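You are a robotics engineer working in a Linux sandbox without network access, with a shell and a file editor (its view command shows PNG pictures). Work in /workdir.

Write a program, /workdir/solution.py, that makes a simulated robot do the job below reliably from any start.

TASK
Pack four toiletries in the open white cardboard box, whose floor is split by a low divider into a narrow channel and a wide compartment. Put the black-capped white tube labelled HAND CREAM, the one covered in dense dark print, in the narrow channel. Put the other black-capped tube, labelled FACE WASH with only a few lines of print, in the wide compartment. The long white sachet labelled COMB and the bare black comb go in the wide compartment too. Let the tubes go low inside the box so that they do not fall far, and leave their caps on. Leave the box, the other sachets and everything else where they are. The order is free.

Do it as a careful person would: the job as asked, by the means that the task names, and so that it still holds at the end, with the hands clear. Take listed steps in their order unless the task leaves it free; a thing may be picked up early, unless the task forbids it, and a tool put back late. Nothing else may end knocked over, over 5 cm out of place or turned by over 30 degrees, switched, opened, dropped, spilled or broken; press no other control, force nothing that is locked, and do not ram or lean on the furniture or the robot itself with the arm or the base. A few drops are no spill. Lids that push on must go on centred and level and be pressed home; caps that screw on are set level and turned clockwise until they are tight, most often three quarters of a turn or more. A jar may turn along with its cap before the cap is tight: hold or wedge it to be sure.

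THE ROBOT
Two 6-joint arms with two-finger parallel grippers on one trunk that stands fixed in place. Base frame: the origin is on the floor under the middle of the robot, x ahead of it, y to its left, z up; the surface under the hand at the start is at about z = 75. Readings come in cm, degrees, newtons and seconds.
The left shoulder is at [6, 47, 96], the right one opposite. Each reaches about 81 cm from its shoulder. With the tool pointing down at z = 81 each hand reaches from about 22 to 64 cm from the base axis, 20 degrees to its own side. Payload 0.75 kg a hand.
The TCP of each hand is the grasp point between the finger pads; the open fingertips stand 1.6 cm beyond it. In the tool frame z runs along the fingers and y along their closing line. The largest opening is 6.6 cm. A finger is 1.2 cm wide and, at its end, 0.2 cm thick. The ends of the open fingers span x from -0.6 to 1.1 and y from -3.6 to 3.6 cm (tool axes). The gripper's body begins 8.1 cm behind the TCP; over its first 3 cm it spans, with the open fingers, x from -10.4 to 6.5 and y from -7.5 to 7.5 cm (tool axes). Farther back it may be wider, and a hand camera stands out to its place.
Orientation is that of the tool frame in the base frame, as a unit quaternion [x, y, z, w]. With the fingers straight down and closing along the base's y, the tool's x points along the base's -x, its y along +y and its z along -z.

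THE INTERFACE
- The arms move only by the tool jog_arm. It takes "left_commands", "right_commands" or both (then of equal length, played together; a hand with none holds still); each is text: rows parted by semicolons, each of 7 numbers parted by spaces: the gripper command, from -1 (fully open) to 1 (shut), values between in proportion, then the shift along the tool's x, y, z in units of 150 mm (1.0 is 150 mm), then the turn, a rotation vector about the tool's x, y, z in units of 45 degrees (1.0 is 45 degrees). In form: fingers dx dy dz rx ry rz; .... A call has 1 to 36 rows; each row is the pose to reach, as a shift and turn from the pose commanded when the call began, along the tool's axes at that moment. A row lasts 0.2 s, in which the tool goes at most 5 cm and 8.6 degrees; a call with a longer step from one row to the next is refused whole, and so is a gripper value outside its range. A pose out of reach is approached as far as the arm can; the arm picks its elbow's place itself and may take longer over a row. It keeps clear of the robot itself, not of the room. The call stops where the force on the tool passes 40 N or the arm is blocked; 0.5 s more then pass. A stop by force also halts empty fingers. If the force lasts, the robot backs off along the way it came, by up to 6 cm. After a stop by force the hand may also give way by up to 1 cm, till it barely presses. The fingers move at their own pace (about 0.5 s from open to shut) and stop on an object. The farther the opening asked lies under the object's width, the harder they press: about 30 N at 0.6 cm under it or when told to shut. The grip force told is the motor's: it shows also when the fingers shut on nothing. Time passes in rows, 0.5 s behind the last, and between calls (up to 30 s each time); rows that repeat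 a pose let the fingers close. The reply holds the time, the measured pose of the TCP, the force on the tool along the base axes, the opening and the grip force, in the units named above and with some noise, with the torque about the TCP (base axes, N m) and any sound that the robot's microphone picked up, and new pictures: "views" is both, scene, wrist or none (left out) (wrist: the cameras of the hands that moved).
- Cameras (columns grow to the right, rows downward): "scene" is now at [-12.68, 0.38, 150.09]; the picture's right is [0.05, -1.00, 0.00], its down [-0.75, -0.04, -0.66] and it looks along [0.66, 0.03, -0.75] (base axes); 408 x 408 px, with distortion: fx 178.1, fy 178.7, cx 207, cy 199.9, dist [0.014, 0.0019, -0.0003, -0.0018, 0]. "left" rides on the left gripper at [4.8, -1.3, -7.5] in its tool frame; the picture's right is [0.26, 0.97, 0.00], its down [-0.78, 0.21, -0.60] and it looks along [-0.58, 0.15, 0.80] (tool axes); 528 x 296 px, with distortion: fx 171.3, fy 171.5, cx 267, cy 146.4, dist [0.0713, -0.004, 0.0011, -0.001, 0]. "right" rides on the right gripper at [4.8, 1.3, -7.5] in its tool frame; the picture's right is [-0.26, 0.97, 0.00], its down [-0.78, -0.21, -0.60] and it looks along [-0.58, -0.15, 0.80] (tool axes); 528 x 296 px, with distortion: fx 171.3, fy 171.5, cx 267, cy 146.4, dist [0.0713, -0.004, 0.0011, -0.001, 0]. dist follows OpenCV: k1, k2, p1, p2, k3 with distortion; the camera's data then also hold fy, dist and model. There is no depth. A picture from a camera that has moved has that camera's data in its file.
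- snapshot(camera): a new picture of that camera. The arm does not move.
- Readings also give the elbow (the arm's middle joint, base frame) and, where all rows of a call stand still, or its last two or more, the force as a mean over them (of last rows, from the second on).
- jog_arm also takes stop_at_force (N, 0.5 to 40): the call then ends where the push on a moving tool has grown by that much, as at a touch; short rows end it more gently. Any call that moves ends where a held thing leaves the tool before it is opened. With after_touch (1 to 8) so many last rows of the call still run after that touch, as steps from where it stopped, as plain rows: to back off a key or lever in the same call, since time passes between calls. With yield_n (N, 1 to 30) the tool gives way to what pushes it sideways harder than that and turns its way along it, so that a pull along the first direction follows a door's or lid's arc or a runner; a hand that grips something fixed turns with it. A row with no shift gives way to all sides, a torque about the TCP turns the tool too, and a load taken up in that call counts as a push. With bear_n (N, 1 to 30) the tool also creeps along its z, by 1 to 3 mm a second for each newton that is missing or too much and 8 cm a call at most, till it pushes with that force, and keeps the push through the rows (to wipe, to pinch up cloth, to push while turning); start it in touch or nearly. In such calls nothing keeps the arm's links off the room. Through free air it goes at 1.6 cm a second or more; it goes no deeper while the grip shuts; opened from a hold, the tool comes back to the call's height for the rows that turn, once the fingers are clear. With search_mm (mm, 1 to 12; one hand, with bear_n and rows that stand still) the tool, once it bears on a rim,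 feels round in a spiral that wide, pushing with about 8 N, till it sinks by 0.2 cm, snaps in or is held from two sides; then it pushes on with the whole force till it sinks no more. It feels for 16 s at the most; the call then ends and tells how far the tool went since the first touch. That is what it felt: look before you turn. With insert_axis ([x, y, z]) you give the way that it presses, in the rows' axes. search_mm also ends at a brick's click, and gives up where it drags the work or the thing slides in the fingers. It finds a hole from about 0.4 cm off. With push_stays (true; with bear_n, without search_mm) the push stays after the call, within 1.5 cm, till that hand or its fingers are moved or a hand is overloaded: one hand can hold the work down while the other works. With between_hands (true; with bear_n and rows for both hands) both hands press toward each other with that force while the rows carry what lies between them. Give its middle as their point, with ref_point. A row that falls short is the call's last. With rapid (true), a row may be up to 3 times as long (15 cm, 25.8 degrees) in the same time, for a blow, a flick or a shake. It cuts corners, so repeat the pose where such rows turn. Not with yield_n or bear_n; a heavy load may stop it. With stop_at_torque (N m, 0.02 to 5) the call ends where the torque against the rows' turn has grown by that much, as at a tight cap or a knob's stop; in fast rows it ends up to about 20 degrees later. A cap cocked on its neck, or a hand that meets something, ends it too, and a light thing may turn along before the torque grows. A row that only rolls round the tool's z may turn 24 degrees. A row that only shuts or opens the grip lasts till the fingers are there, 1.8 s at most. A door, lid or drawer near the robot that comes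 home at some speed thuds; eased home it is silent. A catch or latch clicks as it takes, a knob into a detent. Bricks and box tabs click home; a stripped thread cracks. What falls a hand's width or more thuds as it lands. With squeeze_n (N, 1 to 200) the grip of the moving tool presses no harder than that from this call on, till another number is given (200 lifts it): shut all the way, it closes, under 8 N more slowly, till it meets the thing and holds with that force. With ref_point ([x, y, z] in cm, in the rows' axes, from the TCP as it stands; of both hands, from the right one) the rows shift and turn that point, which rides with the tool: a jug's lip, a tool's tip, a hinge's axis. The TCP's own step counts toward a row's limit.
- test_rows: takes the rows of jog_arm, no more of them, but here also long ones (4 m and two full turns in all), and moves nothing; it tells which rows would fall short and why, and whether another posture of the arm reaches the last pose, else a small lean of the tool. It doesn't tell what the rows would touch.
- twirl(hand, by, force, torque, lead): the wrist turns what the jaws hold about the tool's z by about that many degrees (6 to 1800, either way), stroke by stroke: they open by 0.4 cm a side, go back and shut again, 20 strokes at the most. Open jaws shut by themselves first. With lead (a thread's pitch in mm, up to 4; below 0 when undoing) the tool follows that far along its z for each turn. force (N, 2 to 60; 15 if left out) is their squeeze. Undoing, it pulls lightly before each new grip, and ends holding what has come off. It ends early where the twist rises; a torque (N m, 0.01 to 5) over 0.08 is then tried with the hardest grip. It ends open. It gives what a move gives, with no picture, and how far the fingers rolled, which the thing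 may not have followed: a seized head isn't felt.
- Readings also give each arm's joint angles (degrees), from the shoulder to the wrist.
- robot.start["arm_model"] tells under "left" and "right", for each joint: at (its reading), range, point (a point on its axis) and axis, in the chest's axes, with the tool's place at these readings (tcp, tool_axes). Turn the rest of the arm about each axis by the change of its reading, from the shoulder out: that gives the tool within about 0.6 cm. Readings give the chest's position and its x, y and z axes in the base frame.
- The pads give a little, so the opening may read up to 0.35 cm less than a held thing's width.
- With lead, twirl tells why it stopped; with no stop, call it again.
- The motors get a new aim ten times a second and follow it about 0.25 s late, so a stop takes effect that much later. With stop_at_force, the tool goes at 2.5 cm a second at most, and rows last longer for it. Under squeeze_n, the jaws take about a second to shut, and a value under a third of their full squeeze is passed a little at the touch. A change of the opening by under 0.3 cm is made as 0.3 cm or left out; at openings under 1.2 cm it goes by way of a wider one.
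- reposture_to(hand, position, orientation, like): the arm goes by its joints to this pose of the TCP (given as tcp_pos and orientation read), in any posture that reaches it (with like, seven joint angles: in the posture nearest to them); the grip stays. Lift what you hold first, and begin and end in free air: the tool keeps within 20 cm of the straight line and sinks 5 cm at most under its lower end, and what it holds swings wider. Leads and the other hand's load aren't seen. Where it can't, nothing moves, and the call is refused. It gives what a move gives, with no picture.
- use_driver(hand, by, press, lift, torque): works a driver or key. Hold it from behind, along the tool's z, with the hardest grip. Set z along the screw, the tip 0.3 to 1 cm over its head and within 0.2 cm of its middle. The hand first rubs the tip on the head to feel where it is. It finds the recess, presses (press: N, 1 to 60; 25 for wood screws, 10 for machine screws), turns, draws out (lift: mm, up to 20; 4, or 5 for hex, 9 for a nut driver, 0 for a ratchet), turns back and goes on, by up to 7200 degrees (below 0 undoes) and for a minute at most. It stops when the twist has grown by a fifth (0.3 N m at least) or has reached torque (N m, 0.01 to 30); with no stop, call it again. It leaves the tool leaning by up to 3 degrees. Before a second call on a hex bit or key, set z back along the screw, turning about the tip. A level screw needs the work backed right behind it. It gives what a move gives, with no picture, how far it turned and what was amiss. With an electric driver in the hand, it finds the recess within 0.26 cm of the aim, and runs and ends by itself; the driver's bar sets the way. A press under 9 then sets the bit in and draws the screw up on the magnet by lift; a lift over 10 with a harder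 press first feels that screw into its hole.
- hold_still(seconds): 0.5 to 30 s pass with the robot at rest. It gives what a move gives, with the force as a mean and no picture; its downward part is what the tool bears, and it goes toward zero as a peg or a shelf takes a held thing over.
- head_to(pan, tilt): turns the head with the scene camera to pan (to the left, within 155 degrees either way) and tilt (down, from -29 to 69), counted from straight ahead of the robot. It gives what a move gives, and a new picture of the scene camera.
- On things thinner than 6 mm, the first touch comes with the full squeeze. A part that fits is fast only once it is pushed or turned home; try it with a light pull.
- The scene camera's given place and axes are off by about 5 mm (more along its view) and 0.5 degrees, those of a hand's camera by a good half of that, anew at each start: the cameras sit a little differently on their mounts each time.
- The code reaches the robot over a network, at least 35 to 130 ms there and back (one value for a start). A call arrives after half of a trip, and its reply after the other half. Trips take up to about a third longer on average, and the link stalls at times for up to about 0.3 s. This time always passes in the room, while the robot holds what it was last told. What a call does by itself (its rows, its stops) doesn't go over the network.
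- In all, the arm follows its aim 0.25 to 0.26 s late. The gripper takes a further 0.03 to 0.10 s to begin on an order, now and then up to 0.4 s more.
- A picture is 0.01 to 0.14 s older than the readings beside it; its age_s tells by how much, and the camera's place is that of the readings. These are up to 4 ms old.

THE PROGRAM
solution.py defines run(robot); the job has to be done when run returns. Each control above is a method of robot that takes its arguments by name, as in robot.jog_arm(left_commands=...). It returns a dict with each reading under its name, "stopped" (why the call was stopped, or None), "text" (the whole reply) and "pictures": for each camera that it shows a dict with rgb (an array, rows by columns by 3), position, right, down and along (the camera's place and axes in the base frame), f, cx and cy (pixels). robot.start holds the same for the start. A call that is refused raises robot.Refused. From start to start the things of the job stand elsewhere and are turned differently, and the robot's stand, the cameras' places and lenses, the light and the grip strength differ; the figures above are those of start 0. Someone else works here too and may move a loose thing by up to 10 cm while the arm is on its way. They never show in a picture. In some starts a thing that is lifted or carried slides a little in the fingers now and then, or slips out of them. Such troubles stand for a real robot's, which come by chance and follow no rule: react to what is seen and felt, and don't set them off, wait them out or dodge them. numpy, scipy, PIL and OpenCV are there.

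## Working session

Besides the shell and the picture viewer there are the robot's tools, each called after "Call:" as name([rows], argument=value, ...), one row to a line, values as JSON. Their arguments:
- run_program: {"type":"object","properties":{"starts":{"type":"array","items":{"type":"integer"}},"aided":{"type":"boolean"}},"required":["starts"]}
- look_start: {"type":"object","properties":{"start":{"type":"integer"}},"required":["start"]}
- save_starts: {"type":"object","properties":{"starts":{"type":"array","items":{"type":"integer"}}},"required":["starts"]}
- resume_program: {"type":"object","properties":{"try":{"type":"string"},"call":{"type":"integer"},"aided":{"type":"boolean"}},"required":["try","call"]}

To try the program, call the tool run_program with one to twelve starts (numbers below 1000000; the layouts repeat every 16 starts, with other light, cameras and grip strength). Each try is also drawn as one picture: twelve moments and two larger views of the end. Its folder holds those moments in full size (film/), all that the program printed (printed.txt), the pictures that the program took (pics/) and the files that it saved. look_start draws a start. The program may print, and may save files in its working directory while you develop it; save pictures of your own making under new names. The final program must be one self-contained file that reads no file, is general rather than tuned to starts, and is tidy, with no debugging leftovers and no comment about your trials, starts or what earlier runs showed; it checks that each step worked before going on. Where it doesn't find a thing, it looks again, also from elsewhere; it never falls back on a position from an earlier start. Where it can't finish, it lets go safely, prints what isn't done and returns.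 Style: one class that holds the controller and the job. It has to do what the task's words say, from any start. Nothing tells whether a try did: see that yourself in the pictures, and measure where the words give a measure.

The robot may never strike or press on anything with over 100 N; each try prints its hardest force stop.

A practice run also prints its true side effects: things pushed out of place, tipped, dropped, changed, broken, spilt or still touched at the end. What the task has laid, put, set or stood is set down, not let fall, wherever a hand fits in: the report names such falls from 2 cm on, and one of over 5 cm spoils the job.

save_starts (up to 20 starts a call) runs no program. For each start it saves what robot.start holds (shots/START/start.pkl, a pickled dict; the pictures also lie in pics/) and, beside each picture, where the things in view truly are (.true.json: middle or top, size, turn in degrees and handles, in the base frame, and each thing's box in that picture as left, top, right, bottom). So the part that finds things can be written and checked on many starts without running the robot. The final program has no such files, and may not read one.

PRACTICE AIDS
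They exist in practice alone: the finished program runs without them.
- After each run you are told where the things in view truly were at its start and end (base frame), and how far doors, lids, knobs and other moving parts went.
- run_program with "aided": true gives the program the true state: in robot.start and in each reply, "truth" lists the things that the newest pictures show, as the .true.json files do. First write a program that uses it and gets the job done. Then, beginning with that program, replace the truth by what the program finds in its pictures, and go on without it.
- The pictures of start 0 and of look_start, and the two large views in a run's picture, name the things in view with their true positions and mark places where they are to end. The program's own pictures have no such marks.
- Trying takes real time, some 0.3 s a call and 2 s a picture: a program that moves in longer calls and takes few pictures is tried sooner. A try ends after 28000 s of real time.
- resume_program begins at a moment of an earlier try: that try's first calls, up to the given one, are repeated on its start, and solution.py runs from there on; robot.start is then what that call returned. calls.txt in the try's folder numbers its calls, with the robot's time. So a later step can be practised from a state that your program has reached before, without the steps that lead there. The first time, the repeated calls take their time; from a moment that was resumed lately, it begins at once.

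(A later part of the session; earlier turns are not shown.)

```bash
cd /workdir; cat src/a_geom.py src/b_things.py
```

```text
import itertools

import cv2
import numpy as np
from scipy import ndimage
from scipy.spatial.transform import Rotation

TABLE_Z = 75.0
DOWN = np.diag([-1.0, 1.0, -1.0])
SIDE = {"left": 1, "right": -1}

# The box: x away from the robot, y to the left, origin under its middle.
BOX_OUT = np.array([11.7, 15.7])
BOX_IN = np.array([11.1, 15.1])
RIM = 15.0
FLOOR = 0.3
DIVIDER = ((-11.1, 4.3, FLOOR), (11.1, 8.15, 2.55))
BLOCKS = (DIVIDER,
          ((-11.1, 11.9, FLOOR), (-2.3, 15.1, 2.6)),
          ((3.8, 11.9, FLOOR), (11.1, 15.1, 2.6)),
          ((-11.1, -15.1, FLOOR), (11.1, -10.6, 2.3)))
WALLS = (((-11.7, -15.7, 0), (-11.1, 15.7, RIM)), ((11.1, -15.7, 0), (11.7, 15.7, RIM)),
         ((-11.7, -15.7, 0), (11.7, -15.1, RIM)), ((-11.7, 15.1, 0), (11.7, 15.7, RIM)))


# ---------------------------------------------------------------- poses

def turn(axes, *angles):
    """Product of turns about the named axes; arrays of angles give a stack."""
    out = np.eye(3)
    for axis, angle in zip(axes, angles):
        i, j, k = np.roll((0, 1, 2), -"xyz".index(axis))
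        c, s = np.cos(np.radians(angle)), np.sin(np.radians(angle))
        step = np.zeros(np.shape(c) + (3, 3))
        step[..., i, i], step[..., j, j], step[..., k, k], step[..., j, k], step[..., k, j] = 1, c, c, -s, s
        out = out @ step
    return out


def vector(x, y, z):
    return np.stack(np.broadcast_arrays(x, y, z), -1).astype(float)


def excess(x):
    return np.maximum(x, 0)


def pose(position=(0, 0, 0), rotation=np.eye(3)):
    """4 x 4 transform, or a stack of them."""
    position, rotation = np.asarray(position, float), np.asarray(rotation, float)
    out = np.zeros(np.broadcast_shapes(position.shape[:-1], rotation.shape[:-2]) + (4, 4))
    out[..., :3, :3], out[..., :3, 3], out[..., 3, 3] = rotation, position, 1
    return out


def flat_pose(x, y, yaw, z=TABLE_Z):
    return pose(vector(x, y, z), turn("z", yaw))


def inv(t):
    back = np.swapaxes(t[..., :3, :3], -1, -2)
    return pose(-(back @ t[..., :3, 3:])[..., 0], back)


def apply(t, points):
    return np.asarray(points, float) @ np.swapaxes(t[..., :3, :3], -1, -2) + t[..., None, :3, 3]


def nudged(t, x):
    """Pose t shifted by x[:3] and turned about its own origin by x[3:], in the outer axes."""
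    return pose(t[:3, 3] + x[:3], Rotation.from_rotvec(x[3:6], degrees=True).as_matrix() @ t[:3, :3])


def difference(a, b):
    """The x for which nudged(b, x) is a."""
    spin = Rotation.from_matrix(a[:3, :3] @ b[:3, :3].T).as_rotvec(degrees=True)
    return np.r_[a[:3, 3] - b[:3, 3], spin]


def yaw_of(t):
    return np.degrees(np.arctan2(t[..., 1, 0], t[..., 0, 0]))


def along(a, b, step):
    return np.linspace(a, b, max(2, int(np.ceil(np.linalg.norm(np.subtract(a, b)) / step)) + 1))


# ---------------------------------------------------------------- pictures

def camera_pose(picture):
    axes = np.array([picture["right"], picture["down"], picture["along"]], float).T
    return pose(picture["position"], Rotation.from_matrix(axes).as_matrix())


def project(picture, points):
    """Pixels of points given in the camera's frame, and which of them are in view."""
    depth = np.maximum(points[..., 2], 1e-3)
    x, y = np.clip(points[..., 0] / depth, -2.5, 2.5), np.clip(points[..., 1] / depth, -2.5, 2.5)
    k1, k2, p1, p2, k3 = picture["dist"]
    r2 = np.minimum(x * x + y * y, 4)
    k = 1 + r2 * (k1 + r2 * (k2 + r2 * k3))
    u = picture["cx"] + picture["f"] * (x * k + 2 * p1 * x * y + p2 * (r2 + 2 * x * x))
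    v = picture["cy"] + picture["fy"] * (y * k + p1 * (r2 + 2 * y * y) + 2 * p2 * x * y)
    rows, cols = picture["rgb"].shape[:2]
    return np.stack([u, v], -1), (depth > 0.5) & (u > 1) & (u < cols - 2) & (v > 1) & (v < rows - 2)


def sample(image, uv):
    uv = uv.astype(np.float32).reshape(uv.shape[0], -1, 2)
    return cv2.remap(image, uv[..., 0], uv[..., 1], cv2.INTER_LINEAR, borderMode=cv2.BORDER_REPLICATE)


def channels(picture):
    """Log brightness in blue, where white stands out from wood, and in red, where black does."""
    rgb = cv2.GaussianBlur(picture["rgb"].astype(np.float32), (0, 0), 0.7)
    return np.log(rgb[..., 2] + 20), np.log(rgb[..., 0] + 20)


def edge_points(segments, step):
    """Rows of point, tangent, way to the brighter side, channel, and whether that side is known."""
    rows = []
    for a, b, bright, channel, known in segments:
        tangent = np.subtract(b, a) / np.linalg.norm(np.subtract(b, a))
        line = along(a, b, step)
        rows += [np.r_[p, tangent, bright, channel, known] for p in (line[1:] + line[:-1]) / 2]
    return np.array(rows)


def hidden(points, eye, solids):
    """Which points the axis-parallel solids hide from the eye."""
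    ray = eye - points
    ray = np.where(np.abs(ray) < 1e-9, 1e-9, ray)
    out = np.zeros(len(points), bool)
    for low, high in solids:
        a, b = (np.add(low, 0.03) - points) / ray, (np.subtract(high, 0.03) - points) / ray
        enter, leave = np.minimum(a, b).max(1), np.maximum(a, b).min(1)
        out |= (enter < leave) & (leave > 0) & (enter < 1)
    return out


def linearise(picture, edges, to_camera, x, blocked):
    """Pixels, normals and normal flow per parameter of those edge points that can be seen."""
    here = to_camera(x)
    uv, seen = project(picture, apply(here, edges[:, :3]))
    tangent = project(picture, apply(here, edges[:, :3] + 0.05 * edges[:, 3:6]))[0] - uv
    length = np.linalg.norm(tangent, axis=1)
    tangent /= length[:, None] + 1e-9
    normal = tangent[:, ::-1] * [1, -1]
    side = project(picture, apply(here, edges[:, :3] + 0.05 * edges[:, 6:9]))[0] - uv
    normal *= np.where((side * normal).sum(1) < 0, -1, 1)[:, None]
    flow = np.stack([((project(picture, apply(to_camera(x + 0.01 * e), edges[:, :3]))[0] - uv) * normal).sum(1)
                     for e in np.eye(len(x))], 1) / 0.01
    seen &= length > 0.02
    seen &= sample(blocked, uv)[:, 0] < 0.5
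    return edges[seen], uv[seen], tangent[seen], normal[seen], flow[seen]


def edge_strength(planes, blocked, edges, uv, tangent, normal, reach):
    """Contrast of the wanted kind at each pixel's step along every point's normal."""
    steps = np.arange(-reach - 1, reach + 2)
    line = uv[:, None] + steps[None, :, None] * normal[:, None]
    profiles = [sum(sample(plane, line + k * tangent[:, None]) for k in (-2, -1, 0, 1, 2)) / 5 for plane in planes]
    profile = np.where(edges[:, 9:10] > 0, profiles[1], profiles[0])
    slope = (profile[:, 2:] - profile[:, :-2]) / 2
    slope = np.where(edges[:, 10:11] > 0, np.maximum(slope, 0), np.abs(slope))
    return slope * (sample(blocked, line[:, 1:-1]) < 0.5)


def register(picture, model, to_camera, sigma, blocked=None, search=40):
    """Fit model edges to a picture.

    to_camera(x) takes the model into the camera's frame, sigma is the prior spread of x about
    zero and model(eye) gives the edge points. Returns x, its information matrix and the share of
    the points that lie on an edge.
    """
    sigma = np.asarray(sigma, float)
    planes = channels(picture)
    blocked = np.zeros(planes[0].shape, np.float32) if blocked is None else blocked
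    rng = np.random.default_rng(0)
    x = np.zeros(len(sigma))
    prior = np.diag(sigma ** -2)

    def visible(x):
        return linearise(picture, model(inv(to_camera(x))[:3, 3]), to_camera, x, blocked)

    for reach, spread in ((search, 1.0), (search // 3, 0.4)) if search else ():
        edges, uv, tangent, normal, flow = visible(x)
        if len(edges) < 12:
            return x, prior, 0.0
        table = np.tanh(edge_strength(planes, blocked, edges, uv, tangent, normal, reach) / 0.03)
        table -= ndimage.uniform_filter1d(table, 15, axis=1)
        trials = rng.normal(size=(3000, len(x))) * sigma * spread
        for blur in reach * np.array([0.1, 0.08, 0.06, 0.045, 0.03, 0.02]):
            soft = ndimage.gaussian_filter1d(table, max(blur, 0.7), axis=1) * max(blur, 1)
            soft[:, [0, -1]] = 0
            index = np.clip(np.rint(trials @ flow.T).astype(int) + reach, 0, 2 * reach)
            score = soft[np.arange(len(edges)), index].mean(1) - 0.004 * (((x + trials) / sigma) ** 2).sum(1)
            elite = trials[np.argsort(-score)[:60]]
            scatter = np.linalg.cholesky(np.linalg.inv(flow.T @ flow / len(flow) / (1.5 * blur) ** 2
                                                       + prior / (0.4 * spread) ** 2))
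            trials = np.vstack([elite, np.repeat(elite, 40, 0) + rng.normal(size=(2400, len(x))) @ scatter.T])
        x = x + elite[0]

    for reach in (5, 4, 3, 3, 3):
        edges, uv, tangent, normal, flow = visible(x)
        if len(edges) < 12:
            return x, prior, 0.0
        table = edge_strength(planes, blocked, edges, uv, tangent, normal, reach)
        steps = np.arange(-reach, reach + 1)
        peak = np.argmax(table * np.exp(-0.5 * (steps / reach) ** 2), 1).clip(1, 2 * reach - 1)
        before, top, after = (table[np.arange(len(peak)), peak + k] for k in (-1, 0, 1))
        offset = steps[peak] + np.clip(0.5 * (after - before) / np.maximum(2 * top - before - after, 1e-6), -1, 1)
        found = (top > 0.01) & (top >= before) & (top >= after)
        step = np.zeros(len(x))
        for _ in range(4):
            miss = offset - flow @ step
            weight = found * np.tanh(top / 0.04) / (1 + miss ** 2) / 6
            information = flow.T @ (flow * weight[:, None]) + prior
            step = np.linalg.solve(information, flow.T @ (weight * offset) - prior @ x)
        x = x + step
    return x, information, float(np.mean(found & (np.abs(miss) < 1.5)))


def box_segments():
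    """The edges of the box, each with the way to its brighter side where that is known."""
    out = []
    corners = np.array([(1, 1), (-1, 1), (-1, -1), (1, -1)])
    for a, b in zip(corners, np.roll(corners, -1, 0)):
        outward = np.r_[(a + b) / 2, 0]
        out.append((np.r_[a * BOX_OUT, RIM], np.r_[b * BOX_OUT, RIM], -outward, 0, 1))
        out.append((np.r_[a * BOX_IN, RIM], np.r_[b * BOX_IN, RIM], outward, 0, 1))
        out.append((np.r_[a * BOX_OUT, 0], np.r_[b * BOX_OUT, 0], (0, 0, 1), 0, 1))
        out.append((np.r_[a * BOX_OUT, 0], np.r_[a * BOX_OUT, RIM], -outward, 0, 0))
        out.append((np.r_[a * BOX_IN, 2.6], np.r_[a * BOX_IN, RIM], outward, 0, 0))
    for (x0, y0, _), (x1, y1, z) in BLOCKS:
        for y, way in ((y0, 1), (y1, -1)):
            if abs(y) < BOX_IN[1]:
                out.append(((x0, y, z), (x1, y, z), (0, way, 0), 0, 1))
        for x, way in ((x0, 1), (x1, -1)):
            out.append(((x, y0, z), (x, y1, z), (way, 0, 0), 0, 1))
    return out


BOX_EDGES = edge_points(box_segments(), 0.7)


def box_model(eye):
    return BOX_EDGES[~hidden(BOX_EDGES[:, :3], eye, WALLS + BLOCKS)]


def finger_edges(gap):
    """The outline of the fingertips in the tool's frame, as a hand's camera sees it."""
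    half, out = gap / 2, []
    for s in (-1, 1):
        out.append(((-0.1, s * half, 1.6), (-2.06, s * (half + 0.6), -3), (-1, -s, 0), 1, 1))
        out.append(((-0.1, s * half, 1.6), (0.84, s * half, 1.6), (0, -s, 0.5), 1, 1))
        out.append(((0.84, s * (half + 0.25), 1.6), (1.49, s * (half + 1.52), -1.5), (1, 0, 0.3), 1, 1))
    return edge_points(out, 0.15)


def finger_slices(gap, side):
    """Corners of a finger's cross-sections from its tip to the rail: z, x from and to, y from and to."""
    slices = ((1.6, -0.3, 0.85, 0, 0.25), (-3, -2.1, 1.85, 0.4, 2.2), (-4.1, -2.5, 2.9, 0.5, 2.6),
              (-5.2, -2.8, 3.25, 0.6, 2.8), (-6, -2.4, 2.6, 0.7, 2.8), (-7.5, -1.7, 2.2, 0.7, 2.8))
    return np.array([[(x, side * (gap / 2 + y), z) for x, y in ((x0, y0), (x1, y0), (x1, y1), (x0, y1))]
                     for z, x0, x1, y0, y1 in slices])


def silhouette(picture, to_camera, solids, grow):
    """Mask of convex solids, each given by its corners."""
    mask = np.zeros(picture["rgb"].shape[:2], np.uint8)
    for corners in solids:
        a, b = np.triu_indices(len(corners), 1)
        points = apply(to_camera, np.linspace(corners[a], corners[b], 12).reshape(-1, 3))
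        points = points[points[:, 2] > 0.4 * np.abs(points[:, :2]).max(1)]
        if len(points) > 2:
            cv2.fillConvexPoly(mask, cv2.convexHull(np.rint(project(picture, points)[0]).astype(np.int32)), 1)
    return cv2.dilate(mask, np.ones((2 * grow + 1, 2 * grow + 1), np.uint8)).astype(np.float32)


def finger_mask(picture, mount, gap):
    parts = [slices[i:i + 2].reshape(-1, 3) for slices in (finger_slices(gap, 1), finger_slices(gap, -1))
             for i in range(len(slices) - 1)]
    return silhouette(picture, inv(mount), parts, 4)


# ---------------------------------------------------------------- the things

def sections(rows):
    rows = np.array(rows, float)
    x = along(rows[0, 0], rows[-1, 0], 0.35)
    return np.stack([np.interp(x, rows[:, 0], column) for column in rows.T], 1)


# Oval cross-sections of each thing as it lies: x, middle y and z, half width, half thickness, blackness.
SHAPES = {
    "tube": sections([(-6.1, 0, 1.31, 1.2, 1.2, 1), (-4.3, 0, 1.2, 1.2, 1.2, 1), (-4.2, 0, 1.19, 1.2, 1.17, 0),
                      (0, 0, 0.9, 1.54, 0.9, 0), (3, 0, 0.69, 1.78, 0.5, 0), (5.05, 0, 0.55, 1.95, 0.08, 0)]),
    "sachet": sections([(-8, 0, 0.45, 2.8, 0.05, 0), (-6, 0, 0.45, 2.72, 0.42, 0),
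                        (6, 0, 0.45, 2.72, 0.42, 0), (8, 0, 0.45, 2.8, 0.05, 0)]),
    "comb": sections([(-9.1, 0.2, 0.2, 1.0, 0.2, 1), (-8.4, 0.15, 0.2, 1.1, 0.2, 1), (-4.4, 0.15, 0.2, 1.1, 0.2, 1),
                      (-1.3, 0.4, 0.2, 0.85, 0.2, 1), (0, 0, 0.2, 1.25, 0.2, 1), (9.1, 0, 0.2, 1.25, 0.2, 1)]),
}
SHOULDER_X = -4.25
KIND = {"hand cream": "tube", "face wash": "tube", "sachet": "sachet", "comb": "comb"}


def section_at(kind, x):
    return np.stack([np.interp(x, SHAPES[kind][:, 0], column) for column in SHAPES[kind].T], -1)


def surface(rows, angles):
    """Points round cross-sections, the angles counted from +y toward +z."""
    x, y, z, a, b = (rows[..., k, None] for k in range(5))
    angles = np.radians(angles)
    return np.stack(np.broadcast_arrays(x, y + a * np.cos(angles), z + b * np.sin(angles)), -1).reshape(-1, 3)


HULLS = {kind: surface(section_at(kind, np.linspace(rows[0, 0], rows[-1, 0], 7)), np.arange(0, 360, 60))
         for kind, rows in SHAPES.items()}


def outline(kind, eye):
    """Edge points of a thing as seen from a point of its own frame."""
    rows = SHAPES[kind]
    x, y, z, a, b, black = rows.T
    black = np.rint(black)
    curves = []
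    for side in (-1, 1):
        normal = side * np.c_[0 * x, eye[2] - z, y - eye[1]]
        normal /= np.linalg.norm(normal, axis=1)[:, None]
        reach = normal[:, 1:] * np.c_[a, b]
        points = np.c_[x, np.c_[y, z] + reach * np.c_[a, b] / np.linalg.norm(reach, axis=1)[:, None]]
        curves.append((points, normal * (2 * black - 1)[:, None], black))
    facing = np.degrees(np.arctan2(eye[2] - z[0], eye[1] - y[0]))
    ends = [(rows[0], -1, eye[0] < x[0]), (rows[-1], 1, eye[0] > x[-1])]
    if kind == "tube":
        ends.append((np.r_[section_at(kind, SHOULDER_X)[:5], 0], -1, False))
    for row, way, open_end in ends:
        count = int(2 * row[3] / 0.25)
        if row[4] > 0.5:
            points = surface(row, facing + 180 * open_end + np.linspace(-60, 60, count))
        else:
            points = row[:3] + np.outer(np.linspace(-0.85, 0.85, count), (0, row[3], 0))
        curves.append((points, np.tile((way * (2 * row[5] - 1), 0, 0), (count, 1)), np.full(count, row[5])))
    out = []
    for points, bright, channel in curves:
        tangent = np.gradient(points, axis=0)
        out.append(np.c_[points, tangent / np.linalg.norm(tangent, axis=1)[:, None], bright, channel, 1 + 0 * channel])
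    return np.vstack(out)


def thing_mask(picture, to_camera, kind):
    return silhouette(picture, to_camera, [HULLS[kind]], 5)


def box_mask(picture, to_camera):
    corners = np.array(list(itertools.product(*zip(np.r_[-BOX_OUT, 0], np.r_[BOX_OUT, RIM]))))
    return silhouette(picture, to_camera, [corners], 0)


def search(picture, camera, edges, low, high, yaws, blocked=None, cell=0.3):
    """Try an outline at every place of a level patch and at every turn.

    camera is the camera's pose in the patch's frame, whose z = 0 is what the thing stands on.
    Returns the separate best matches as (score, x, y, yaw), the best first.
    """
    pad = int(np.linalg.norm(edges[:, :2], axis=1).max() / cell) + 2
    xs, ys = (np.arange(a - pad * cell, b + pad * cell, cell) for a, b in zip(low, high))
    grid = np.stack(np.meshgrid(xs, ys, [0.0], indexing="ij"), -1)[:, :, 0]
    planes = channels(picture)
    blocked = np.zeros(planes[0].shape, np.float32) if blocked is None else blocked
    kinds, group = np.unique(np.rint(np.c_[edges[:, 6:10], edges[:, 2] / RIM]), axis=0, return_inverse=True)
    layers = []
    for k, kind in enumerate(kinds):
        uv, seen = project(picture, apply(inv(camera), grid + (0, 0, edges[group == k, 2].mean())))
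        seen = (seen & (sample(blocked, uv) < 0.5)).astype(np.float32)
        slopes = np.gradient(cv2.GaussianBlur(sample(planes[int(kind[3])], uv), (0, 0), 0.8), cell)
        layers.append((slopes, cv2.erode(seen, np.ones((3, 3)))))
    size = len(xs) - 2 * pad, len(ys) - 2 * pad
    best, best_yaw = np.full(size, -1, np.float32), np.zeros(size)
    for yaw in yaws:
        rotation = turn("z", yaw)
        cells = np.rint(edges[:, :3] @ rotation[:2].T / cell).astype(int) + pad
        total, count = np.zeros((2, 2, *size), np.float32)
        for k, ((dx, dy), seen) in enumerate(layers):
            way = (rotation @ kinds[k, :3]).astype(np.float32)
            across = np.abs(dx * way[1] - dy * way[0])
            fit = np.tanh((dx * way[0] + dy * way[1] - 0.5 * across) / 0.12) * seen
            for (i, j), side in zip(cells[group == k], edges[group == k, 1] > 0):
                total[int(side)] += fit[i:i + size[0], j:j + size[1]]
                count[int(side)] += seen[i:i + size[0], j:j + size[1]]
        halves = total / np.maximum(count, 0.35 * len(edges))
        score = (halves.min(0) + halves.mean(0)) / 2
        best_yaw[score > best] = yaw
        best = np.maximum(best, score)
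    peaks = np.argwhere(best == ndimage.maximum_filter(best, int(5 / cell)))
    return sorted(((float(best[i, j]), xs[i + pad], ys[j + pad], best_yaw[i, j]) for i, j in peaks), reverse=True)[:6]


def print_share(picture, to_camera):
    """How much of a tube's upper face is dark print."""
    rows = section_at("tube", np.linspace(-3.2, 4.2, 90))
    uv, seen = project(picture, apply(to_camera, surface(rows, np.linspace(55, 125, 20))))
    face = sample(channels(picture)[1], uv.reshape(90, 20, 2))
    ink = cv2.morphologyEx(face, cv2.MORPH_CLOSE, np.ones((25, 1))) - face
    return float(ink.ravel()[seen].mean()) if seen.any() else 0.0
```

```bash
cd /workdir; cat src/c_arm.py src/d_plan.py
```

```text
# ---------------------------------------------------------------- the arms

UPPER_ARM = np.array([5.955, 0, 30.0])
FOREARM = 30.0
WRIST_TO_TCP = 19.98
REACH = 60.0
WRIST_TO_TOOL = np.array([[0, 0, 1.0], [0, 1, 0], [-1, 0, 0]])
JOINT_LOW = np.array([-150, -90, 20, -115, 12, -166])
JOINT_HIGH = np.array([150, 67, 170, 115, 114, 166])
DECK_X, DECK_Z = 17.5, 83.5
OPEN = 6.6


def shoulder(hand):
    return np.array([6.0, 47.0 * SIDE[hand], 96.0])


def forward(hand, q):
    """The tool's pose at these joint angles."""
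    s, q = SIDE[hand], np.moveaxis(q, -1, 0)
    upper = turn("zy", -s * q[0], q[1])
    fore = upper @ turn("y", q[2] - 90)
    tool = fore @ turn("xyx", -s * q[3], q[4], -s * q[5]) @ WRIST_TO_TOOL
    return pose(shoulder(hand) + upper @ UPPER_ARM + FOREARM * fore[..., 0] + WRIST_TO_TCP * tool[..., 2], tool)


def wrist_of(hand, tool):
    """The wrist as seen from the shoulder."""
    return tool[..., :3, 3] - WRIST_TO_TCP * tool[..., :3, 2] - shoulder(hand)


def joints(hand, tool):
    """The joint angles for this pose of the tool, elbow up and wrist bent down."""
    s, w = SIDE[hand], wrist_of(hand, tool)
    a, b, d = np.linalg.norm(UPPER_ARM), FOREARM, np.linalg.norm(w, axis=-1)
    crook = np.arctan2(UPPER_ARM[0], UPPER_ARM[2])
    at_shoulder = np.arccos(np.clip((a * a + d * d - b * b) / (2 * a * d), -1, 1))
    at_elbow = np.arccos(np.clip((a * a + b * b - d * d) / (2 * a * b), -1, 1))
    heading, lean, bend = np.degrees([np.arctan2(w[..., 1], w[..., 0]), np.arccos(w[..., 2] / d) - crook - at_shoulder,
                                      np.pi + crook - at_elbow])
    m = np.swapaxes(turn("zy", heading, lean + bend - 90), -1, -2) @ tool[..., :3, :3] @ WRIST_TO_TOOL.T
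    twist, flex, roll = np.degrees([np.arctan2(m[..., 1, 0], -m[..., 2, 0]), np.arccos(np.clip(m[..., 0, 0], -1, 1)),
                                    np.arctan2(m[..., 0, 1], m[..., 0, 2])])
    return np.stack([-s * heading, lean, bend, -s * twist, flex, -s * roll], -1)


def strain(hand, tool):
    """How far a pose lies beyond what the arm can do, about in cm."""
    q = joints(hand, tool)
    return (excess(np.linalg.norm(wrist_of(hand, tool), axis=-1) - REACH - 1e-6)
            + 0.2 * (excess(JOINT_LOW - q) + excess(q - JOINT_HIGH)).sum(-1))


def raised(hand, tool, height):
    """The pose so much higher, drawn toward the shoulder as far as reach demands."""
    tool = pose(tool[..., :3, 3] + vector(0, 0, height), tool[..., :3, :3])
    w = wrist_of(hand, tool)
    radius = np.linalg.norm(w[..., :2], axis=-1)
    tool[..., :2, 3] -= w[..., :2] * excess(1 - np.sqrt(excess(REACH ** 2 - w[..., 2] ** 2)) / radius)[..., None]
    return tool


def wire_box(low, high, step=1.2):
    corners = np.array(list(itertools.product(*zip(low, high))), float)
    return np.vstack([along(corners[i], corners[j], step) for i in range(8) for j in range(i) if i ^ j in (1, 2, 4)])


def finger_points(gap):
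    lines = [along(a, b, 0.9)[:-1] for side in (-1, 1) for corner in finger_slices(gap, side).swapaxes(0, 1)
             for a, b in zip(corner, corner[1:])]
    return np.vstack(lines)


def body_points(hand):
    """Rail, both camera housings, motor and wrist, in the tool's frame."""
    y = -1.3 * SIDE[hand]
    return np.unique(np.vstack([
        wire_box((-1.7, -7.5, -10.4), (2.2, 7.5, -7.5), 1.5), wire_box((4.5, y - 0.9, -9.4), (6.5, y + 0.9, -7.3), 2.5),
        wire_box((-10.4, -3, -13.9), (-6, 3, -9.9), 2.5), wire_box((-6, -3, -13), (-3.4, 3, -12), 3),
        wire_box((-3.4, -2.6, -17), (2, 2.6, -10), 2), wire_box((-3, -3, -23), (3, 3, -17), 2)]), axis=0)


BODY = {hand: body_points(hand) for hand in SIDE}


# ---------------------------------------------------------------- room to move

def corner_distance(aside, above):
    return np.hypot(excess(aside), excess(above)) + np.minimum(np.maximum(aside, above), 0)


def clearance(hand, tool, points, box):
    """Least distance of points of the tool, and of the forearm, from the box's walls and the robot's deck."""
    local = inv(box) @ tool
    inside = np.all(np.abs(local[..., :2, 3]) < BOX_IN, -1)[..., None]

    def from_walls(p):
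        u, v = np.abs(p[..., 0]), np.abs(p[..., 1])
        aside = np.where(inside, np.minimum(BOX_IN[0] - u, BOX_IN[1] - v), np.maximum(u - BOX_OUT[0], v - BOX_OUT[1]))
        return corner_distance(aside, p[..., 2] - RIM).min(-1)

    q = joints(hand, tool)
    elbow = shoulder(hand) + turn("zy", -SIDE[hand] * q[..., 0], q[..., 1]) @ UPPER_ARM
    forearm = np.linspace(shoulder(hand) + wrist_of(hand, tool), elbow, 10, axis=-2)
    world = apply(tool, points)
    return np.minimum.reduce([from_walls(apply(local, points)), from_walls(apply(inv(box), forearm)) - 3,
                              corner_distance(world[..., 0] - DECK_X, world[..., 2] - DECK_Z).min(-1) - 0.5])


def solid_distance(points, solids):
    """Least distance of points from solids, each a pose with its low and high corner."""
    least = np.full(points.shape[:-2], 9.0)
    for frame, low, high in solids:
        out = np.abs(apply(inv(frame), points) - np.add(low, high) / 2) - np.subtract(high, low) / 2
        least = np.minimum(least, corner_distance(np.maximum(out[..., 0], out[..., 1]), out[..., 2]).min(-1))
    return least


def crowding(distance, wanted):
    """Cost of having less room than wanted; it grows steeply below half of that."""
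    return excess(1 - distance / wanted) ** 2 + 5 * excess(wanted / 2 - distance)


# ---------------------------------------------------------------- planning

GRIP_RANGE = {"tube": (-3.2, 3.4), "sachet": (-5.0, 5.0), "comb": (-7.5, 7.5)}
BALANCE = {"tube": (-1.3, 0, 0.98), "sachet": (0, 0, 0.45), "comb": (-0.3, 0.1, 0.2)}
MAX_PITCH = 42
TIP_X, TIP_Z = (-0.3, 0.85), 1.6
# Each compartment's floor, from its low to its high corner.
NARROW = np.array([(-11.1, 8.15), (11.1, 11.9)])
WIDE = np.array([(-11.1, -10.6), (11.1, 4.3)])
COMPARTMENT = {"hand cream": NARROW, "sachet": WIDE, "comb": WIDE, "face wash": WIDE}


def minimise(cost, low, high, start=None, size=48, rounds=50):
    """Differential evolution; cost takes one array for each parameter."""
    rng = np.random.default_rng(0)
    crowd = rng.uniform(low, high, (5 * size, len(low)))
    if start is not None:
        crowd[:size] = np.clip(start + 0.1 * (crowd[:size] - crowd.mean(0)), low, high)
    costs = cost(*crowd.T)
    keep = np.argsort(costs)[:size]
    crowd, costs = crowd[keep], costs[keep]
    for _ in range(rounds):
        leader = crowd[np.argsort(costs)[rng.integers(size // 6, size=size)]]
        step = rng.uniform(0.3, 0.9, (size, 1)) * (leader - crowd + rng.permutation(crowd) - rng.permutation(crowd))
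        trial = np.clip(crowd + step * (rng.random(crowd.shape) < 0.85), low, high)
        trial_costs = cost(*trial.T)
        better = trial_costs < costs
        crowd[better], costs[better] = trial[better], trial_costs[better]
    return float(costs.min()), crowd[np.argmin(costs)]


def width_at(kind, spot):
    return 2 * section_at(kind, spot)[..., 3]


def grip_pose(kind, spot, pitch, flip):
    """The tool in a thing's frame: fingertips on the surface, pads on either side of the spot."""
    rotation = turn("zy", 180 * flip, -pitch) @ DOWN
    section = section_at(kind, spot)
    height = np.max([-rotation[..., 2, :] @ (x, 0, TIP_Z) for x in TIP_X], 0)
    pad = np.mean(TIP_X) * rotation[..., 0]
    pad += rotation[..., 2] * ((section[..., 2] - height - pad[..., 2]) / rotation[..., 2, 2])[..., None]
    return pose(vector(spot - pad[..., 0], section[..., 1], height), rotation)


def grip_cost(kind, spot, pitch):
    taper = np.abs(width_at(kind, spot + 0.9) - width_at(kind, spot - 0.9)) if kind == "comb" else 0
    return 0.4 * (pitch / MAX_PITCH) ** 2 + 0.012 * (spot - BALANCE[kind][0]) ** 2 + 3 * taper


def pick_gap(kind):
    return min(OPEN, 2 * SHAPES[kind][:, 3].max() + 1.5)


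def pick_cost(hand, kind, tool, box, solids):
    """Cost of coming down to this pose with open fingers."""
    fingers = finger_points(pick_gap(kind))
    points = np.vstack([fingers[::2], BODY[hand]])
    steps = np.array([tool, raised(hand, tool, 6), raised(hand, tool, 13)])
    return (10 * strain(hand, steps).max(0) + 2 * crowding(clearance(hand, steps, points, box).min(0), 1.2)
            + crowding(solid_distance(apply(tool, fingers[fingers[:, 2] > -2]), solids), 0.6))


def lay_pose(kind, box, solids, u, v, yaw, slope, roll, lift):
    """A thing over a place of the box's floor, lift above first touch; also the height of what it touches."""
    thing = box @ pose(vector(u, v, 0), turn("zyx", yaw, slope, roll))
    points = apply(thing, HULLS[kind])
    ground = np.full(points.shape[:-1], box[2, 3] + FLOOR)
    for frame, low, high in solids:
        out = np.abs(apply(inv(frame), points) - np.add(low, high) / 2) - np.subtract(high, low) / 2
        ground = np.maximum(ground, frame[2, 3] + high[2] - 2 * excess(out[..., :2].max(-1)))
    thing[..., 2, 3] += (ground - points[..., 2]).max(-1) + lift
    return thing, ground.max(-1) - box[2, 3] - FLOOR


def lay_cost(hand, name, grip, box, solids, *place):
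    """Cost of letting go there: mostly how far the thing's middle has still to fall."""
    kind = KIND[name]
    thing, pile = lay_pose(kind, box, solids, *place)
    tool = thing @ grip
    fingers = finger_points(min(OPEN, width_at(kind, GRIP_RANGE[kind][1]) + 0.6))
    body = np.vstack([fingers[::2], BODY[hand]])
    load = apply(inv(grip), HULLS[kind])
    steps = np.array([tool, *(raised(hand, tool, height) for height in (5, 10, 15))])
    room = np.minimum(clearance(hand, steps[:3], body, box).min(0), clearance(hand, steps, load, box).min(0))
    blocks = [(box, *block) for block in BLOCKS]
    tips = apply(tool, fingers[fingers[:, 2] > -2])
    fall = apply(thing, [BALANCE[kind]])[..., 0, 2] - BALANCE[kind][2] - box[2, 3] - FLOOR
    lying = apply(flat_pose(*place[:3], FLOOR), HULLS[kind])
    low, high = COMPARTMENT[name]
    if COMPARTMENT[name] is NARROW:
        fit = (0.5 * excess(0.4 - solid_distance(apply(box, lying), blocks))
               + 2 * excess(0.25 - solid_distance(apply(thing, HULLS[kind]), blocks)))
    else:
        fit = crowding(np.minimum(lying[..., :2] - low, high - lying[..., :2]).min((-2, -1)), 0.9)
        if kind != "tube":
            fit = fit + 0.2 * np.minimum(lying[..., 1].max(-1) - low[1], high[1] - lying[..., 1].min(-1)) - 0.2 * width_at(kind, 5)
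    return (fall + 0.2 * excess(fall - pile) ** 2 - 0.3 * pile + fit + 10 * strain(hand, steps).max(0) + 2 * crowding(room, 1.2)
            + 3 * excess(0.3 - solid_distance(tips, blocks + solids)) + 3 * excess(box[2, 3] + FLOOR - tips[..., 2].min(-1)))


def lay_bounds(name, yaw):
    """Limits of the place, turn, slope, roll and lift of a thing that points about along yaw."""
    (u0, v0), (u1, v1) = COMPARTMENT[name]
    if COMPARTMENT[name] is NARROW:
        return (u0, (v0 + v1) / 2 - 0.1, yaw - 1, -60, -35, 0), (u1, (v0 + v1) / 2 + 0.1, yaw + 1, 60, 35, 2)
    return (u0, v0, yaw - 90, -45, -30, 0), (u1, v1, yaw + 90, 45, 30, 2)


def plan_packing(hand, name, thing, box, solids, packed):
    """The cheapest grip and place, as (cost, grip, place); with thing None, any grip may be had."""
    kind, (first, last) = KIND[name], GRIP_RANGE[KIND[name]]
    plans = []
    for flip, yaw in itertools.product((0, 1), (0, 180)):
        def cost(spot, pitch, *place):
            grip = grip_pose(kind, spot, pitch, flip)
            total = grip_cost(kind, spot, pitch) + lay_cost(hand, name, grip, box, packed, *place)
            return total if thing is None else total + pick_cost(hand, kind, thing @ grip, box, solids)

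        low, high = lay_bounds(name, yaw)
        total, best = minimise(cost, (first, -MAX_PITCH, *low), (last, MAX_PITCH, *high))
        plans.append((total, (*best[:2], flip), best[2:]))
    return min(plans, key=lambda plan: plan[0])


def plan_place(hand, name, grip, box, packed, start):
    """The cheapest place for a thing as it is held, as (cost, place)."""
    low, high = lay_bounds(name, 180 * np.rint(start[2] / 180))
    return minimise(lambda *place: lay_cost(hand, name, grip, box, packed, *place), low, high, start)


def plan_relay(giver, taker, kind, thing, second, box, solids):
    """A grip and a free place on the table from where the taker gets the second grip, as (cost, grip, pose)."""
    first, last = GRIP_RANGE[kind]
    plans = []
    for flip in (0, 1):
        def cost(spot, pitch, x, y, yaw):
            grip, there = grip_pose(kind, spot, pitch, flip), flat_pose(x, y, yaw)
            points = apply(there, HULLS[kind])
            room = np.minimum(solid_distance(points, solids + [(box, np.r_[-BOX_OUT, 0], np.r_[BOX_OUT, RIM])]),
                              points[..., 0].min(-1) - max(DECK_X + 3, box[0, 3] - 40))
            return (grip_cost(kind, spot, pitch) + pick_cost(giver, kind, thing @ grip, box, solids)
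                    + pick_cost(giver, kind, there @ grip, box, solids) + crowding(room, 2)
                    + pick_cost(taker, kind, there @ second, box, solids) + 0.002 * np.abs(y - box[1, 3]))

        total, best = minimise(cost, (first, -MAX_PITCH, DECK_X, box[1, 3] - 25, -180),
                               (last, MAX_PITCH, box[0, 3], box[1, 3] + 20, 180), size=72)
        plans.append((total, (*best[:2], flip), flat_pose(*best[2:])))
    return min(plans, key=lambda plan: plan[0])


def plan_view(hand, picture, mount, targets, distance, box, now):
    """A pose from which the hand's camera sees the targets past its open fingers, as (cost, pose)."""
    free = np.pad(1 - finger_mask(picture, mount, OPEN), 1).astype(np.uint8)
    margin = cv2.distanceTransform(free, cv2.DIST_L2, 3) - cv2.distanceTransform(1 - free, cv2.DIST_L2, 3)
    points = np.vstack([finger_points(OPEN)[::4], BODY[hand]])
    middle = targets.mean(0)
    in_box = apply(inv(box), targets)

    def tool_at(x, y, z, yaw, pitch):
        return pose(vector(x, y, z), turn("zy", yaw, -pitch) @ DOWN)

    def cost(*parameters):
        tool = tool_at(*parameters)
        camera = tool @ mount
        uv = project(picture, apply(inv(camera), targets))[0]
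        within = np.clip(uv, 0, np.subtract(free.shape[::-1], 3))
        short = excess(12 - sample(margin, within + 1)) + np.abs(uv - within).sum(-1)
        eye = (inv(box) @ camera)[:, None, :3, 3]
        at_rim = in_box[:, :2] + (eye - in_box)[..., :2] * ((RIM - in_box[:, 2]) / np.maximum((eye - in_box)[..., 2], 1))[..., None]
        walled = (np.abs(in_box[:, :2]) < BOX_IN).all(-1) * excess(np.abs(at_rim) - BOX_IN).max(-1)
        return (3 * np.tanh(short / 40 + walled / 3).mean(-1) + 10 * strain(hand, tool)
                + 3 * crowding(clearance(hand, tool, points, box), 3.5) + 0.3 * (parameters[4] / 45) ** 2
                + (np.linalg.norm(camera[:, :3, 3] - middle, axis=1) / distance - 1) ** 2
                + 0.001 * np.abs(joints(hand, tool) - now).max(-1))

    total, best = minimise(cost, (*(middle[:2] - 25), TABLE_Z + 9, -180, -25), (*(middle[:2] + 25), TABLE_Z + 35, 180, 50))
    return total, tool_at(*best)
```

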